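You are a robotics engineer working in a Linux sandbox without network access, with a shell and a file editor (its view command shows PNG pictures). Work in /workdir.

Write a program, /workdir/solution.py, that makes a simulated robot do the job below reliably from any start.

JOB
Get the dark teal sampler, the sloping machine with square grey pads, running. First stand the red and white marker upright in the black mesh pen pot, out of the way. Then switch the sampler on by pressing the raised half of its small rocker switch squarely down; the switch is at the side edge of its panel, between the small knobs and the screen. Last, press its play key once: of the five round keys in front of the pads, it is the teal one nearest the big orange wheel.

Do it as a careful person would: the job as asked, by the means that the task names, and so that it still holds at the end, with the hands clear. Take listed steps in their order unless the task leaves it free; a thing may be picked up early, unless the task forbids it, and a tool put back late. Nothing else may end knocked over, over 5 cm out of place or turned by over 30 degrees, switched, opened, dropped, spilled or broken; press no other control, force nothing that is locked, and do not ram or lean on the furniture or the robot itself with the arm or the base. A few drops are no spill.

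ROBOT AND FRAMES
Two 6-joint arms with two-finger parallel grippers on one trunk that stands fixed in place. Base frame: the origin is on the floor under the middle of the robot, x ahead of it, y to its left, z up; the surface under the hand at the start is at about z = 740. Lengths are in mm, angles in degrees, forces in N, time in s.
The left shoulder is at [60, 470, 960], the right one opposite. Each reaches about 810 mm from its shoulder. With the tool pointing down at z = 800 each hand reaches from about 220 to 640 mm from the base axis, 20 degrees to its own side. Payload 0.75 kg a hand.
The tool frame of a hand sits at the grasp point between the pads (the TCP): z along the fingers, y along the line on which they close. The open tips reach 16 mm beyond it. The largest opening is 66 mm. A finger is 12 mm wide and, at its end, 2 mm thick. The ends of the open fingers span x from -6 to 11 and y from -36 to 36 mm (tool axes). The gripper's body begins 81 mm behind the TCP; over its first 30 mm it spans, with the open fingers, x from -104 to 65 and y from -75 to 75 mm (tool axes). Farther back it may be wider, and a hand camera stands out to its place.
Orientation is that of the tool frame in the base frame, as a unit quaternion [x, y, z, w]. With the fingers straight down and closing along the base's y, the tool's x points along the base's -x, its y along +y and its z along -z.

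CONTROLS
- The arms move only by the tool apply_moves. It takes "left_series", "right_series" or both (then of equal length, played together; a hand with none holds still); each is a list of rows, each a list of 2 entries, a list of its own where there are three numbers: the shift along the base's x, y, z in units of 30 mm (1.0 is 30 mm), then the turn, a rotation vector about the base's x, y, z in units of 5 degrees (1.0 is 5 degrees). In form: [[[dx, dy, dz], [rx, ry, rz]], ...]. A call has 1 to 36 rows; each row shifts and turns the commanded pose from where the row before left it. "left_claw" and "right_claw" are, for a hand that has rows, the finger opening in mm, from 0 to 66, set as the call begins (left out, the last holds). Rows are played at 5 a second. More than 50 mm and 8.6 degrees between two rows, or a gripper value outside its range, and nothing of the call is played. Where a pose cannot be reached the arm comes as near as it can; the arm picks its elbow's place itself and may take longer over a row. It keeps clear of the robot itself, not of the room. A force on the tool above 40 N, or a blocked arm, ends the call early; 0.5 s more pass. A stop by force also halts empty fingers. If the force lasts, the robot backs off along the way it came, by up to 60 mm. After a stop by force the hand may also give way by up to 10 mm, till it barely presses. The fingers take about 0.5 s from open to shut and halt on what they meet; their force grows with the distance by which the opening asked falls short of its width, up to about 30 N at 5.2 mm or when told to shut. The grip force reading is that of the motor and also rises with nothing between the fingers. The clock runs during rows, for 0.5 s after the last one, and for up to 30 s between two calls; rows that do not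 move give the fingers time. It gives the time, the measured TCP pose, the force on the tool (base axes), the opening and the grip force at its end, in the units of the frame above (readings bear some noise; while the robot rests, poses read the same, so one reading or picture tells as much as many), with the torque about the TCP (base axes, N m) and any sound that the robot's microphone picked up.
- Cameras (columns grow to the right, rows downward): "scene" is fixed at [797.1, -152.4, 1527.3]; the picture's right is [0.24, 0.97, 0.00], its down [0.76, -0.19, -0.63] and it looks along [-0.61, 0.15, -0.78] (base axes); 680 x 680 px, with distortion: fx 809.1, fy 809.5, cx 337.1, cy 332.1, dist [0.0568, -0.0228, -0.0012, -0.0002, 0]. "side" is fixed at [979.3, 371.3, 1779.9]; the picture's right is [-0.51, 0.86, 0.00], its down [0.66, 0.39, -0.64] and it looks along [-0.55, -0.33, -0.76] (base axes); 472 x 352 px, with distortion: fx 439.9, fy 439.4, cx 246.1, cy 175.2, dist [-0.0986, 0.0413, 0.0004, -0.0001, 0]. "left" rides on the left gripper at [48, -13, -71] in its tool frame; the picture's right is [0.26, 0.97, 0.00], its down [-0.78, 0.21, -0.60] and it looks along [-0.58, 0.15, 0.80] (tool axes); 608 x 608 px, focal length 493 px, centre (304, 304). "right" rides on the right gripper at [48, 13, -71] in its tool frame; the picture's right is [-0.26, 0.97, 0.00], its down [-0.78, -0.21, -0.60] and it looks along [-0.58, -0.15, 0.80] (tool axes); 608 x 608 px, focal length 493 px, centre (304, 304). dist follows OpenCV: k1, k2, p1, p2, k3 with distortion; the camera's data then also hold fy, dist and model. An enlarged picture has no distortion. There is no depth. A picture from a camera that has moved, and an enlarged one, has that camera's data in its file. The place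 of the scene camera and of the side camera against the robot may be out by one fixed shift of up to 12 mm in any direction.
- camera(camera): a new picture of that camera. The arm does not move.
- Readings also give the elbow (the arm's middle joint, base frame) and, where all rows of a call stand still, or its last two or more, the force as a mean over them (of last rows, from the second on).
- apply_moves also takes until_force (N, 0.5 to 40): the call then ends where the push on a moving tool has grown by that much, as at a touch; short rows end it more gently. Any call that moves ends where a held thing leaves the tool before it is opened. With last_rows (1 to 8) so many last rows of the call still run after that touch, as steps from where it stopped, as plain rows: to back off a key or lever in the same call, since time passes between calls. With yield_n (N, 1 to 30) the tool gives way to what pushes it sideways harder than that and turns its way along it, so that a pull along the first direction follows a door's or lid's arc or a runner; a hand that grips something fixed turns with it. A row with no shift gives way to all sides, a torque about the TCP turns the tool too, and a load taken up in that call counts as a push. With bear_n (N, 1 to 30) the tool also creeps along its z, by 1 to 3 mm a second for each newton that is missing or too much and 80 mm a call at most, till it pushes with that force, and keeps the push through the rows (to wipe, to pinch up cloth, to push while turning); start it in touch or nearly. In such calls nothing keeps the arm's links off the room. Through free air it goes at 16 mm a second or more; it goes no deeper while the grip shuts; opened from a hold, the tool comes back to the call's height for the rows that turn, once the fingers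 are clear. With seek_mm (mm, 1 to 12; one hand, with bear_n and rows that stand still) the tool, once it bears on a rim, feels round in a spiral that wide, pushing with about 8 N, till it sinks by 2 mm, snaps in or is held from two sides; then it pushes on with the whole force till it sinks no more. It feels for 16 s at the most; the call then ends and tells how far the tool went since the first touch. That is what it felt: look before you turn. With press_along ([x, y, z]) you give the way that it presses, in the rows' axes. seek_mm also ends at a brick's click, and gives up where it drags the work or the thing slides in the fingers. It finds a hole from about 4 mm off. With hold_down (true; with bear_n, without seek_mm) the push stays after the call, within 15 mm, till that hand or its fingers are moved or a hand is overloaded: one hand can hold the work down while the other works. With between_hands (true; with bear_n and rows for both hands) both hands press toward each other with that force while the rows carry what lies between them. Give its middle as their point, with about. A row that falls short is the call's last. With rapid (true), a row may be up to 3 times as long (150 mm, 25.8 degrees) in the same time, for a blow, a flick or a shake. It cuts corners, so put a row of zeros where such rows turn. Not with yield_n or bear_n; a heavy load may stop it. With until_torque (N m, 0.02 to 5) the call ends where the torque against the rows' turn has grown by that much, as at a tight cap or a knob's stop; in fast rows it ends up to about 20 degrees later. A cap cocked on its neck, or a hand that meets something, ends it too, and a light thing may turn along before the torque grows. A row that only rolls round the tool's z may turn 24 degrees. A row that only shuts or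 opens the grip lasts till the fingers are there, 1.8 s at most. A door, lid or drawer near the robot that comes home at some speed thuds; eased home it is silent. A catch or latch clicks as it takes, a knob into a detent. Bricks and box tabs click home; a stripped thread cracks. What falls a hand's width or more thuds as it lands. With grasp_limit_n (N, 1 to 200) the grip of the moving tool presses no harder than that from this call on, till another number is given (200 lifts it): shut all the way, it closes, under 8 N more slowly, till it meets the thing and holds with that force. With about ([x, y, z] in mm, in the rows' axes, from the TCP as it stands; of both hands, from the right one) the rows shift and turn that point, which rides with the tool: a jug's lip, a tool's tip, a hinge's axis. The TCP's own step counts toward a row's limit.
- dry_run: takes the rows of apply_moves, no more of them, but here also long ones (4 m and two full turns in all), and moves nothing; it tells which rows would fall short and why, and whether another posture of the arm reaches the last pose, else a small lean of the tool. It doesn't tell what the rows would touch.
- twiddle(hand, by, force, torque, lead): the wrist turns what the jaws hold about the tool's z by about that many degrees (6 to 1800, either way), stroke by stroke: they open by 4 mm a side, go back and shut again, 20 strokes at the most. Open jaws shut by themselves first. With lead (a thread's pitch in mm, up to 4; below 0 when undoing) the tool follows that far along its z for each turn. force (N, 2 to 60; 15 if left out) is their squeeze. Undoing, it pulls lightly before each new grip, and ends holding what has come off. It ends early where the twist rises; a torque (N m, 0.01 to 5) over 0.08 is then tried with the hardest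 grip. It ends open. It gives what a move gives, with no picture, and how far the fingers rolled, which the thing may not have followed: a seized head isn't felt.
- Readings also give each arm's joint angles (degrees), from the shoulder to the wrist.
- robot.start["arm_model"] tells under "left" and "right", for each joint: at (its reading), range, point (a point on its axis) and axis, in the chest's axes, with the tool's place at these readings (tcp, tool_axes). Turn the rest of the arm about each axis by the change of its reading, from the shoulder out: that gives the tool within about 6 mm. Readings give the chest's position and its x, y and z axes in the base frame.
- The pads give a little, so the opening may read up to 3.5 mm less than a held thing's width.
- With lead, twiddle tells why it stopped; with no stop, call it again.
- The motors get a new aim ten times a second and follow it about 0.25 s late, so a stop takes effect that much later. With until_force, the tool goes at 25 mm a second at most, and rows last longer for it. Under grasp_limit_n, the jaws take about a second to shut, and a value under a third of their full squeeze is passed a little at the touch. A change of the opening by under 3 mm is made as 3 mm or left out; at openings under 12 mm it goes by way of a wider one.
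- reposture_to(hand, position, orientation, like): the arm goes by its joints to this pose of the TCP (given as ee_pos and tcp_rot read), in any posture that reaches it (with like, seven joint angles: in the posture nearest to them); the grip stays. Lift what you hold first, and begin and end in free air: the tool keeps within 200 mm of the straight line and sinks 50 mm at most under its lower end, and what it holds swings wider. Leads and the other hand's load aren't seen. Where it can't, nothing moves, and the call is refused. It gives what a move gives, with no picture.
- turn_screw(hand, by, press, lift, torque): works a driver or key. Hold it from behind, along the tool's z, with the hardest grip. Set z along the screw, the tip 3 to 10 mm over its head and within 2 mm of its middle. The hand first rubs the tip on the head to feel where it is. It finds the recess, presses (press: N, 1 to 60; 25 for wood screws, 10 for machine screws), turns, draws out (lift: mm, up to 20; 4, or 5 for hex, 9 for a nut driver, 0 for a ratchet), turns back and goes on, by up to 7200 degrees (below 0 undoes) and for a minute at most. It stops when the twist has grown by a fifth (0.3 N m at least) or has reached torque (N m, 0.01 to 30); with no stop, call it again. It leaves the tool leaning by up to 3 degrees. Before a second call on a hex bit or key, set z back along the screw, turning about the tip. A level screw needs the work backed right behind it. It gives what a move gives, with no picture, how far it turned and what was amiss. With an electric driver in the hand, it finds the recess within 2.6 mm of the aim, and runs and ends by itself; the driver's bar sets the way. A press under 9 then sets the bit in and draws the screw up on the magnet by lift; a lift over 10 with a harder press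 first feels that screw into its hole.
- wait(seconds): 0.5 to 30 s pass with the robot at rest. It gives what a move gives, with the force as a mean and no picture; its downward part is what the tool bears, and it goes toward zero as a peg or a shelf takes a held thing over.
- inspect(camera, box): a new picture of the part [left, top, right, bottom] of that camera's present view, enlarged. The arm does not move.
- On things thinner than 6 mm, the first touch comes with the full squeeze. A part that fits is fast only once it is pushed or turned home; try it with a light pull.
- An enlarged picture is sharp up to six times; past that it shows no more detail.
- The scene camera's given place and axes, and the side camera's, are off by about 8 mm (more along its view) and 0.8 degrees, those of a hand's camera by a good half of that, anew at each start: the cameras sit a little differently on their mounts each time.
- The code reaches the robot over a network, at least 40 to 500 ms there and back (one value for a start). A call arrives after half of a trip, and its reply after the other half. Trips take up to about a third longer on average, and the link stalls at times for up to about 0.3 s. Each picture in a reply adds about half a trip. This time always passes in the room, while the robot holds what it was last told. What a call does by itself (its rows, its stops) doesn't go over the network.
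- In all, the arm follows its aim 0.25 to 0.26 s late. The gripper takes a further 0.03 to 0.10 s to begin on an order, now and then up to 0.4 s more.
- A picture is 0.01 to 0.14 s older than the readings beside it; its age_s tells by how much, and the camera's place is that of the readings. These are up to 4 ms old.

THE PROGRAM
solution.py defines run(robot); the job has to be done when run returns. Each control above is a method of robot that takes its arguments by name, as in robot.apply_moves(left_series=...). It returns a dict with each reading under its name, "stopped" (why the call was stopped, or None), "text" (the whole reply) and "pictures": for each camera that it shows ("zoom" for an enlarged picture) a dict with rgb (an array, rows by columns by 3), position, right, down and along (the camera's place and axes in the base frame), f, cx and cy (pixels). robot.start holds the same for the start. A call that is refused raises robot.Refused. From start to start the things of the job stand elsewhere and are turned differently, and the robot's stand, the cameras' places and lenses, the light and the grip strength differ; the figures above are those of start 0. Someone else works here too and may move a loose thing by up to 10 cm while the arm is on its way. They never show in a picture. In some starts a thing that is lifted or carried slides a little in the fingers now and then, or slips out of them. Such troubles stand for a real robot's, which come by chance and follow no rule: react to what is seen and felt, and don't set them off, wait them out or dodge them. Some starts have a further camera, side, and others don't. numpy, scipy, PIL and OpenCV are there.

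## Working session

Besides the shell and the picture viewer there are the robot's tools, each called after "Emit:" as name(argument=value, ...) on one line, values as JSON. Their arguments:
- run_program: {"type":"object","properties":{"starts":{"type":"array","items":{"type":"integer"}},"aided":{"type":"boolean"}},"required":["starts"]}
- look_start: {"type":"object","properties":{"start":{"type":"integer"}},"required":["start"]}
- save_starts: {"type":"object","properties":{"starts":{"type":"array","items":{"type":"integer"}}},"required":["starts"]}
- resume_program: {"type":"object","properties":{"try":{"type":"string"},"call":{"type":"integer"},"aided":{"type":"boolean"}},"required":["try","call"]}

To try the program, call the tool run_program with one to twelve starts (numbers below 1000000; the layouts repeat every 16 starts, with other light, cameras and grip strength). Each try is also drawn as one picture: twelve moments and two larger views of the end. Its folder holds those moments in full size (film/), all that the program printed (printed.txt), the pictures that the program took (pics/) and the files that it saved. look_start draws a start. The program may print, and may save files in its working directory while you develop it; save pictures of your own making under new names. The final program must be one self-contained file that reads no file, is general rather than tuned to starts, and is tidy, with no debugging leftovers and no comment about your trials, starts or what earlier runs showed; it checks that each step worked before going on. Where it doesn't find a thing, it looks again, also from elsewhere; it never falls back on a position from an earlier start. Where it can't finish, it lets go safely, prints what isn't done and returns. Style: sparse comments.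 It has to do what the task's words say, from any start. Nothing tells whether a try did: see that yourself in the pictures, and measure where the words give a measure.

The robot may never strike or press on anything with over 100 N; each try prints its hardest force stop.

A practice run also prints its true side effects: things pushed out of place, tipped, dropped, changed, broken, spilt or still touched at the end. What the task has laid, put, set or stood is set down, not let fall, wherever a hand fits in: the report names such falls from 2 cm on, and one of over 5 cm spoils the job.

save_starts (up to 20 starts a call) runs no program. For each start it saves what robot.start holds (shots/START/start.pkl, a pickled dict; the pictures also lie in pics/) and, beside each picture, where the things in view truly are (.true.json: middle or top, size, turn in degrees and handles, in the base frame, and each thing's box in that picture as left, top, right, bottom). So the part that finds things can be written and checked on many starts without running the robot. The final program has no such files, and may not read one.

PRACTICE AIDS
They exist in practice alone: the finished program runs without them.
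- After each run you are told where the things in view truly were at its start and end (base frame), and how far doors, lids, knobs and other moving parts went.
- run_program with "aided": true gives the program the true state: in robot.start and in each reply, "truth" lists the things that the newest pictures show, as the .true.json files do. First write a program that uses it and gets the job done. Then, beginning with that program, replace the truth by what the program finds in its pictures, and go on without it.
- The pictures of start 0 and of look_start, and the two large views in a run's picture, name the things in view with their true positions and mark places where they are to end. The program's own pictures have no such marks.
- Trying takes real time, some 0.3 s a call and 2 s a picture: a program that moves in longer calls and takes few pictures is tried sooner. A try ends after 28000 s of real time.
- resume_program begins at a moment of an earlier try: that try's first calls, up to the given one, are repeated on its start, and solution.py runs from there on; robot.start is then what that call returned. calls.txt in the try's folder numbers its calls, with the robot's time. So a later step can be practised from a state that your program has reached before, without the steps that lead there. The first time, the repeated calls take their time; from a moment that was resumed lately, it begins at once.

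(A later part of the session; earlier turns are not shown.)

View /workdir/view/a.png

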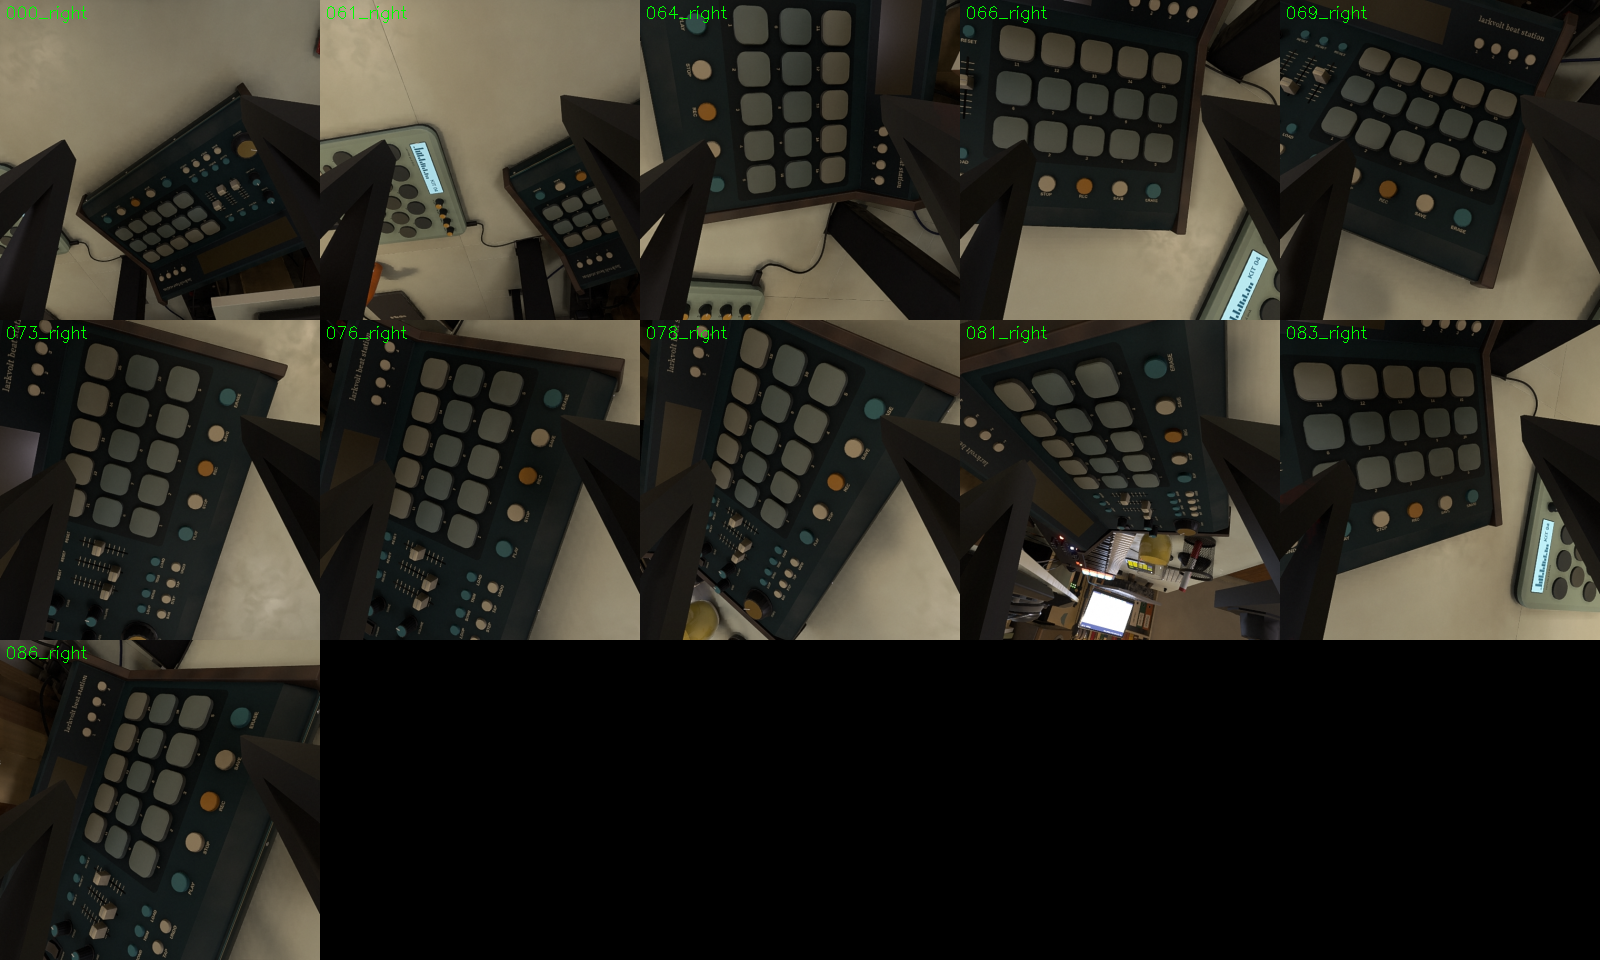

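```bash
cd /workdir && wc -l src/*.py dev/spy.py && cat src/10_base.py src/20_panel.py
```

```text
  146 src/10_base.py
  128 src/20_panel.py
  133 src/30_things.py
  345 src/40_arm.py
   94 src/45_plans.py
  305 src/50_job.py
   86 dev/spy.py
 1237 total
"""Stand the marker in the pen pot, switch the sampler on and press its play key.

Lengths are in mm and angles in radians. Each arm calibrates its joints and its camera on
the sampler's panel and on its own fingertips, and then works from what that camera sees.
"""
from itertools import chain, product

import cv2
import numpy as np
from scipy.optimize import least_squares, minimize
from scipy.spatial import cKDTree
from scipy.spatial.transform import Rotation

DEG = np.pi / 180
UP = np.array([0.0, 0.0, 1.0])
TABLE_GUESS = 740.0

MARKER_LENGTH, MARKER_RADIUS = 135.0, 9.0
# Red tail, white barrel and red cap, each as places along the marker with their radii
MARKER_PARTS = [((-67.5, 8.2), (-59.5, 8.2)), ((-59.5, 8.2), (21.5, 8.2)), ((21.5, 8.5), (62, 8.9), (67.5, 7))]
POT_RADIUS, POT_HEIGHT, POT_FLOOR = 40.0, 98.0, 4.0
GLASS_RADIUS, GLASS_HEIGHT = 45.0, 120.0

# Panel frame: origin on the panel under the switch, x to the screen, z out of the panel.
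PANEL_SLOPE, PANEL_HEIGHT = 5.75 * DEG, 78.0
ROCKER = np.array([6.0, 0.0, 8.0])
PLAY_KEY = np.array([-140.0, -170.0, 5.4])
SCREEN = np.array([(x, y, 0.95 * (x - 33)) for x in range(48, 74, 4) for y in range(-240, -59, 10)])
# Ways to press, as cost, forward tilt and sideways lean. A key bounces least under a fingertip's corner.
ROCKER_STYLES = [(tilt, tilt, 0) for tilt in range(0, 46, 3)]
KEY_STYLES = [(0, 15, 25), (2, -15, 25), (6, 25, 20), (12, 35, 15)]
# Keys, pads, knobs and wheel: x, y, half width, corner radius, foot z, top z
CONTROLS = np.array(
    [(x, y, r, r, 0.4, 3.3) for x, r in ((-141, 5.8), (-115, 5.6)) for y in (-59, -81, -103, -125)]
    + [(5, y, 5.6, 5.6, 0.5, 3.4) for y in (-72, -98, -124)]
    + [(-140, -170 - 40 * i, 8.75, 8.75, 0.3, 5.35) for i in range(5)]
    + [(x, -170 - 40 * i, 16.45, 8.7, 0.3, 6.0) for x in (0, -45, -90) for i in range(5)]
    + [(x, y, 6.65, 6.65, 20.8, 20.8) for x, y in ((-60, 0), (-60, -37), (-10, -37))]
    + [(-123, -17, 15.55, 15.55, 16.9, 16.9)], float)
CONTROL_CENTRES = np.c_[CONTROLS[:, :2], CONTROLS[:, 4:6].mean(1)]
PANEL_MIDDLE = np.array([-80.0, -110.0, 0.0])
# Solids as lowest corner, highest corner and rise along x: the body, its knobs and sliders,
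# the screen, the hull of the side cheek, and all that stands behind.
SAMPLER_SOLIDS = [((-198, -380, -99), (110, 35, 6), 0), ((-150, -135, 0), (-48, 12, 22), 0),
                  ((-50, -135, 0), (2, -25, 22), 0), ((30, -380, -99), (110, 35, -22), 0.95),
                  ((-195, 19, -99), (110, 35, 39), 0.18), ((105, -999, -99), (999, 120, 330), 0)]

# The robot: the edge of its stand (base frame) and its hand (tool frame; finger y from the pad).
STAND_FRONT, STAND_TOP = 180.0, 833.0
HAND_BOXES = [[(-20, -75, -100), (20, 75, -76)], [(-38, -22, -135), (20, 22, -100)],
              [(-112, -25, -140), (-62, 25, -92)], [(40, -28, -92), (68, 28, -65)],
              [(-32, -32, -235), (32, 32, -135)]]
HAND = np.array([p for low, high in HAND_BOXES
                 for p in product(*(np.linspace(a, b, 2 + (b - a) // 30) for a, b in zip(low, high)))])
FINGER_SECTIONS = np.array([[(x, y, z) for x in (back, front) for y in (0, thick)] for z, back, front, thick in
                            ((15.4, -1.5, 8.1, 2.2), (-4, -9, 13.7, 10.8), (-50, -27, 27, 22))])
CARRIAGE = np.array([(x, y, z) for x, z in ((-45, -72), (20, -65)) for y in (0, 22)])
FINGER_TIP = FINGER_SECTIONS[0]
FINGER_SHANK = np.linspace(FINGER_SECTIONS[1], FINGER_SECTIONS[2], 8).reshape(-1, 3)
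FINGER_EDGES = np.array([[(8.15, 2.65, 15.35), (12.15, 10.77, -4)], [(8.15, 0, 15.35), (-1.45, -0.1, 15.3)],
                         [(-1.45, -0.1, 15.3), (-12.35, 2.96, -14)]])
WIDE, AJAR = 66.0, 42.0
NO_POINTS = np.zeros((0, 3))


class Unfinished(Exception):
    """A step that cannot be completed."""


class Lost(Exception):
    """The marker is not where it was: moved on the desk, or slipped from the fingers."""


def unit(v):
    v = np.asarray(v, float)
    return v / np.linalg.norm(v, axis=-1, keepdims=True)


def rot(vector):
    return cv2.Rodrigues(np.asarray(vector, float))[0]


def rotvec(matrix):
    return Rotation.from_matrix(matrix).as_rotvec()


def heading(angle):
    return np.stack([np.cos(angle), np.sin(angle), np.zeros_like(angle, dtype=float)], -1)


def frame(z, x):
    """Axes with the given z, and x as near to the given one as it can be."""
    z = unit(z)
    x = unit(x - z * (x @ z))
    return np.c_[x, np.cross(z, x), z]


def panel_axes(yaw):
    return rot(yaw * UP) @ rot([0, -PANEL_SLOPE, 0])


def sample(image, uv):
    """Bilinear values of an image at pixel places of any shape; NaN outside it."""
    flat = np.nan_to_num(uv.reshape(-1, 2), nan=-9).clip(-9, 9999).astype(np.float32)
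    rows = np.resize(flat, (len(flat) // 1024 + 1, 1024, 2))
    values = cv2.remap(image, rows, None, cv2.INTER_LINEAR, borderValue=(np.nan,) * 4)
    return values.reshape(-1, *image.shape[2:])[:len(flat)].reshape(uv.shape[:-1] + image.shape[2:])


class View:
    """A picture with its camera's place and lens."""

    def __init__(self, picture):
        self.rgb = np.asarray(picture["rgb"])[..., :3].astype(np.float32)
        self.position = np.array(picture["position"], float)
        self.axes = Rotation.from_matrix(np.c_[picture["right"], picture["down"], picture["along"]]).as_matrix()
        self.f = picture["f"]
        self.lens = np.array([[self.f, 0, picture["cx"]], [0, picture.get("fy", self.f), picture["cy"]], [0, 0, 1]])
        self.dist = np.array(picture.get("dist", np.zeros(5)), float)
        self.colour = cv2.GaussianBlur(self.rgb, (0, 0), 1.0)
        self.tone = np.log(self.colour @ np.float32([0.25, 0.5, 0.25]) + 8)

    def pixels(self, local):
        with np.errstate(all="ignore"):
            n = local[..., :2] / local[..., 2:]
            r2 = (n ** 2).sum(-1, keepdims=True)
            n = np.where((local[..., 2:] > 1) & (r2 < 1.5), n * (1 + self.dist[0] * r2 + self.dist[1] * r2 ** 2), np.nan)
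        return n * np.diag(self.lens)[:2] + self.lens[:2, 2]

    def project(self, points):
        return self.pixels((points - self.position) @ self.axes)

    def at(self, image, points):
        return sample(image, self.project(points))

    def rays(self, uv):
        n = cv2.undistortPoints(np.array(uv, float).reshape(-1, 1, 2), self.lens, self.dist)[:, 0]
        return unit(np.c_[n, np.ones(len(n))] @ self.axes.T)

    def red(self):
        r, g, b = self.colour.transpose(2, 0, 1) + 4
        return ((r > 1.6 * g) & (r > 1.6 * b) & (g - b < 0.31 * (r - b)) & (r > 24)).astype(np.float32)

    def yellow(self):
        r, g, b = self.colour.transpose(2, 0, 1) + 4
        return ((g > 1.7 * b) & (r < 1.4 * g) & (r > 0.9 * g) & (g > 50)).astype(np.float32)


# ---------------------------------------------------------------- the sampler's panel

def bright_blobs(view):
    """Column, row and radius of each bright, convex patch that holds over several thresholds."""
    tone = cv2.GaussianBlur(view.tone, (0, 0), 0.8)
    found = []
    for level in np.arange(np.percentile(tone, 5), tone.max(), 0.07):
        for line in cv2.findContours((tone > level).astype(np.uint8), cv2.RETR_LIST, cv2.CHAIN_APPROX_NONE)[0]:
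            if not 12 <= len(line) <= 700 or cv2.contourArea(line, True) > -14:
                continue
            m = cv2.moments(line)
            area = m["m00"]
            ellipse = 4 * np.pi * np.sqrt(max(m["mu20"] * m["mu02"] - m["mu11"] ** 2, 0)) / area
            whole = line.min() > 0 and (line[:, 0].max(0) < np.array(tone.shape[::-1]) - 1).all()
            if whole and area > 0.9 * ellipse and area > 0.88 * cv2.contourArea(cv2.convexHull(line)):
                found.append((m["m10"] / area, m["m01"] / area, np.sqrt(area / np.pi) + 0.5))
    found, blobs = np.array(found).reshape(-1, 3), []
    while len(found):
        same = (np.hypot(*(found - found[-1])[:, :2].T) < 0.6 * found[:, 2]) & (found[:, 2] < 2.2 * found[-1, 2] + 2)
        if same.sum() >= 3:
            blobs.append(np.median(found[same], 0))
        found = found[~same]
    return np.array(blobs).reshape(-1, 3)


def panel_guesses(view, blobs, height):
    """Rough poses of the panel from pairs of blobs, with the controls that each one explains."""
    rays = view.rays(blobs[:, :2])
    steep = np.maximum(-rays[:, 2], 0.05)
    reach = (view.position[2] - height) / steep
    seen = (view.position + rays * reach[:, None]) @ [1, 1j, 0]
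    radius = blobs[:, 2] * reach / view.f * (rays @ view.axes[:, 2]) ** 1.5 / np.sqrt(steep)
    size = CONTROLS[:, 2] * np.where(CONTROLS[:, 3] < CONTROLS[:, 2], 1.19, 1.08)
    alike = (np.abs(np.log(radius[:, None] / size)) < 0.33) & (steep[:, None] > 0.2)
    known = CONTROLS[:, :2] @ [1, 1j]
    i, j = np.nonzero(np.triu(np.abs(np.abs(seen[:, None] - seen) - 70) < 40))
    a, b = np.nonzero(np.abs(np.abs(known[:, None] - known) - 65) < 35)
    scale = (seen[j] - seen[i])[:, None] / (known[b] - known[a])
    m, n = np.nonzero(alike[i][:, a] & alike[j][:, b] & (np.abs(np.log(np.abs(scale))) < 0.2))
    scale, middle, place = scale[m, n], (known[a] + known[b])[n] / 2, (seen[i] + seen[j])[m] / 2
    origin = place - scale * middle
    expected = scale[:, None] * known + origin[:, None]
    gap, nearest = cKDTree(np.c_[seen.real, seen.imag]).query(np.stack([expected.real, expected.imag], -1))
    slack = 5 + 0.07 * np.abs(known - middle[:, None])
    votes = alike[nearest, np.arange(len(known))] * np.clip(1 - (gap / slack) ** 2, 0, 1)
    order = np.argsort(-votes.sum(1))
    for _ in range(25):
        if not len(order):
            return
        h = order[0]
        order = order[(np.abs(origin[order] - origin[h]) > 15) | (np.abs(scale[order] - scale[h]) > 0.15)]
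        turn = view.axes.T @ panel_axes(np.angle(scale[h]))
        spot = ([place[h].real, place[h].imag, height] - view.position) @ view.axes / abs(scale[h])
        yield turn, spot - turn @ [middle[h].real, middle[h].imag, 3], votes[h] > 0.2, nearest[h], alike


def match_panel(view, height):
    """The pose of the panel in the camera's axes that puts the most controls on blobs."""
    blobs = bright_blobs(view)
    if len(blobs) < 8:
        return None
    tree, best, most = cKDTree(blobs[:, :2]), None, 7
    for guess, shift, used, nearest, alike in panel_guesses(view, blobs, height):
        turn = guess
        for slack in (7, 5, 4, 3, 2.2):
            if used.sum() < 5:
                break
            _, spin, shift = cv2.solvePnP(CONTROL_CENTRES[used], blobs[nearest[used], :2].copy(), view.lens, view.dist,
                                          rotvec(turn).reshape(3, 1), shift.reshape(3, 1).copy(), True)
            turn, shift = rot(spin), shift.ravel()
            local = CONTROL_CENTRES @ turn.T + shift
            gap, nearest = tree.query(np.nan_to_num(view.pixels(local), nan=-1e4))
            used = (gap * np.abs(local[:, 2]) / view.f < slack) & alike[nearest, np.arange(len(local))]
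        if used.sum() > most and np.linalg.norm(rotvec(turn @ guess.T)) < 0.3:
            best, most = (turn, shift), used.sum()
    return best


def edge_steps(image, uv, normal, reach):
    """Offset and height of the steepest fall in brightness along each normal, within reach."""
    along = np.linspace(-1, 1, 41) * np.reshape(reach, (-1, 1)) + np.zeros((len(uv), 1))
    across = normal[:, None, ::-1] * [1.5, -1.5]
    fall = np.nan_to_num(sum(
        sign * sample(image, uv[:, None] + (along - 1.2 * sign)[..., None] * normal[:, None] + k * across)
        for sign in (1, -1) for k in (-1, 0, 1)) / 3)
    rows, peak = np.arange(len(uv)), fall[:, 1:-1].argmax(1) + 1
    before, top, after = (fall[rows, peak + k] for k in (-1, 0, 1))
    between = np.clip(0.5 * (before - after) / np.minimum(before - 2 * top + after, -1e-6), -1, 1)
    return along[rows, peak] + between * reach / 20, np.where((top >= before) & (top >= after), top, 0)


def fit_panel(view, turn, shift):
    """The pose fitted to the outlines of the controls, and the middle of those that were seen."""
    ring = heading(np.arange(24) * np.pi / 12 + 0.13)
    half, corner, foot, top = CONTROLS[:, 2:6].T[..., None]
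    points = CONTROL_CENTRES[:, None] + (half - corner)[..., None] * np.sign(ring) + corner[..., None] * ring
    points[..., 2] = np.where(((-turn.T @ shift - points) * ring).sum(-1) > 0, foot, top)
    points, tangents = points.reshape(-1, 3), np.tile(np.cross(UP, ring), (len(CONTROLS), 1))
    for reach in (2.5, 1.8, 1.2, 1.2):
        local = points @ turn.T + shift
        uv = view.pixels(local)
        normal = unit(view.pixels(local + 0.1 * tangents @ turn.T) - uv)[:, ::-1] * [-1, 1]
        span = np.clip(reach * view.f / np.maximum(local[:, 2], 1), 2.5, 30)
        offset, height = edge_steps(view.tone, uv, normal, span)
        good = height.reshape(len(CONTROLS), -1) > 0.12
        seen = good.mean(1) > 0.45
        if seen.sum() < 8:
            return None
        good = (good & seen[:, None]).ravel()
        edge, normal, span = (uv + offset[:, None] * normal)[good], normal[good], span[good]
        for _ in range(4):
            local = points[good] @ turn.T + shift
            misfit = ((view.pixels(local) - edge) * normal).sum(1)
            slope = np.c_[normal, -(normal * local[:, :2]).sum(1) / local[:, 2]] * view.f / local[:, 2:]
            slope = np.c_[np.cross(local, slope), slope]
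            weighted = slope.T / (1 + (misfit / (0.3 * span)) ** 2)
            step = np.nan_to_num(-np.linalg.solve(weighted @ slope + 1e-6 * np.eye(6), weighted @ misfit))
            turn, shift = rot(step[:3]) @ turn, rot(step[:3]) @ shift + step[3:]
    if not np.median(np.abs(misfit) / span) < 0.2:
        return None
    return turn, shift, CONTROL_CENTRES[seen].mean(0)


def find_panel(view, table):
    pose = match_panel(view, table + PANEL_HEIGHT - 6)
    return pose and fit_panel(view, *pose)
```

```bash
cd /workdir && cat src/30_things.py
```

```text
# ---------------------------------------------------------------- loose things

def table_grid(step, z):
    x, y = np.meshgrid(np.arange(130, 760, step), np.arange(-650, 650, step), indexing="ij")
    return np.stack([x, y, np.full(x.shape, z)], -1).astype(float)


def patches(view, mask, z, step, least):
    """The mask's connected patches as points on a level plane, of at least that area."""
    grid = table_grid(step, z)
    flat = (view.at(mask, grid) > 0.5).astype(np.uint8)
    flat = cv2.morphologyEx(flat, cv2.MORPH_CLOSE, np.ones((4, 4), np.uint8), anchor=(1, 1))
    count, labels, stats, _ = cv2.connectedComponentsWithStats(flat)
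    return [grid[labels == i] for i in range(1, count) if stats[i, 4] * step ** 2 >= least]


def find_marker(view, table):
    """Tail end and cap end of the marker where it lies whole in view, else None."""
    reds = [p for p in patches(view, view.red(), table + MARKER_RADIUS, 1.5, 50) if len(p) < 1100]
    best, best_misfit = None, np.inf
    for cap, tail in product(reds, reds):
        apart = cap.mean(0) - tail.mean(0)
        if len(cap) < max(1.3 * len(tail), 180) or not 85 < np.linalg.norm(apart) < 128:
            continue
        axis = unit(apart)
        across = np.cross(UP, axis)
        top, collar = np.percentile(cap @ axis, (99, 1))
        bottom = np.percentile(tail @ axis, 2)
        centre = cap.mean(0) + axis * ((top + bottom) / 2 - cap.mean(0) @ axis)
        barrel = view.at(view.colour, centre + np.arange(-45, 10, 4)[:, None] * axis)
        lid = view.at(view.colour, cap)
        white = np.nan_to_num(barrel[:, 1] / np.nanmedian(lid[:, 1])) > 1.7
        misfit = max(abs(top - bottom - MARKER_LENGTH) / 20, abs(top - collar - 48) / 16,
                     abs(np.std(cap @ across) - 5.5) / 4)
        if white.mean() > 0.7 and misfit < min(1, best_misfit):
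            best, best_misfit = centre + np.outer([-0.5, 0.5], MARKER_LENGTH * axis), misfit
    return best


def fill_hull(image, uv, value):
    uv = uv[np.isfinite(uv[:, 0])].clip(-3000, 3000)
    if len(uv):
        cv2.fillConvexPoly(image, cv2.convexHull((16 * uv).astype(np.int32)), value, shift=4)


def draw_marker(view, ends):
    """Where the red parts of a marker with these ends would show."""
    centre, axis = ends.mean(0), unit(ends[1] - ends[0])
    ring = heading(np.arange(20) * np.pi / 10) @ frame(axis, view.position - centre).T
    image = np.zeros(view.tone.shape, np.uint8)
    for i in (0, 1, 2) if (view.position - centre) @ axis > 0 else (2, 1, 0):
        fill_hull(image, view.project(np.concatenate([centre + s * axis + r * ring for s, r in MARKER_PARTS[i]])), int(i != 1))
    return image


def fit_marker(view, ends, backed, fingers):
    """The ends fitted to the picture, and how well they match it, from 0 to 1.

    The marker can hardly move in the direction in which it is backed, and the fingers may hide it.
    """
    axis = unit(ends[1] - ends[0])
    ways = np.array([axis, unit(np.cross(backed, axis)), backed])
    moves = np.array([np.outer(share, ways[i]) for share, i in
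                      (((1, 1), 0), ((1, 0), 1), ((0, 1), 1), ((1, 0), 2), ((0, 1), 2))])
    near = cv2.dilate(draw_marker(view, ends), np.ones((121, 121), np.uint8))
    red, shown = view.red().astype(np.uint8) & near, np.ones_like(near)
    for finger in fingers:
        fill_hull(shown, view.project(finger), 0)
    shown = cv2.erode(shown, np.ones((15, 15), np.uint8)) | red
    total = cv2.countNonZero(red) + 200

    def moved(x):
        new = ends + np.tensordot(x, moves, 1)
        return new.mean(0) + np.outer([-0.5, 0.5], MARKER_LENGTH * unit(new[1] - new[0]))

    def match(x):
        drawn = draw_marker(view, moved(x))
        return 2 * cv2.countNonZero(drawn & red) / (cv2.countNonZero(drawn & shown) + total)

    x = np.zeros(5)
    for size in (4, 2):
        simplex = x + size * np.r_[np.zeros((1, 5)), np.diag([1, 1, 1, 0.4, 0.4])]
        x = minimize(lambda x: ((x / [90, 180, 180, 25, 25]) ** 2).sum() - match(x), x, method="Nelder-Mead",
                     options=dict(initial_simplex=simplex, xatol=0.2, fatol=0.001)).x
    return moved(x), match(x)


def cap_hints(view, table):
    """Places of red patches about as large as the marker's cap."""
    return [p.mean(0) for p in patches(view, view.red(), table + MARKER_RADIUS, 1.5, 300) if len(p) < 800]


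def find_glasses(view, table):
    """Places of all yellow patches that could be a glass of juice."""
    return [patch.mean(0) for patch in patches(view, view.yellow(), table + 45, 3, 2500) if len(patch) < 1600]


def pot_score(view, places):
    """How much a dark rim over a dark base, with see-through mesh between, shows at each place."""
    ring = heading(np.arange(28) * np.pi / 14)
    rim = places[:, None] + (POT_HEIGHT - 1.5) * UP
    inner, wire, outer = (view.at(view.tone, rim + r * ring) for r in (33, 38.5, 44))
    base, around = (view.at(view.tone, places[:, None] + 3 * UP + r * ring) for r in (27, 44))
    edge = np.nan_to_num(np.clip(outer - wire, -0.3, 0.4)).mean(1) / 0.4
    mesh = np.nan_to_num(np.clip(np.minimum(inner, outer) - wire, 0, 0.25)).mean(1) / 0.25
    dark = np.nan_to_num(np.clip(around - base, -0.3, 0.5)).mean(1) / 0.5
    return np.cbrt(edge.clip(0) * mesh * dark.clip(0))


def find_pot(view, table, near=None, within=130):
    """Foot of the pot's axis and the score of that place."""
    places = table_grid(4, table).reshape(-1, 3)
    if near is not None:
        places = places[np.linalg.norm((places - near)[:, :2], axis=1) < within]
    places = places[view.at(view.tone, places) < np.percentile(view.tone, 85) - 0.3]
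    if not len(places):
        return None, 0.0
    rough = places[np.argsort(-pot_score(view, places))[:40]]
    fine = np.array([(x, y, 0) for x in range(-3, 4) for y in range(-3, 4)])
    places = (rough[:, None] + fine).reshape(-1, 3)
    score = pot_score(view, places)
    return places[score.argmax()], float(score.max())


def stands_in_pot(views, pot):
    """Whether all views agree on a red end at the marker's height over the pot."""
    spots = pot + np.array([(x, y, 0) for x, y in product(range(-60, 61, 2), repeat=2) if np.hypot(x, y) < 60])
    reds = [view.red() for view in views]
    areas = [4 * np.all([view.at(red, spots + height * UP) > 0.5 for view, red in zip(views, reds)], 0).sum()
             for height in POT_FLOOR + MARKER_LENGTH - np.arange(3, 20, 4)]
    return max(areas) > 90
```

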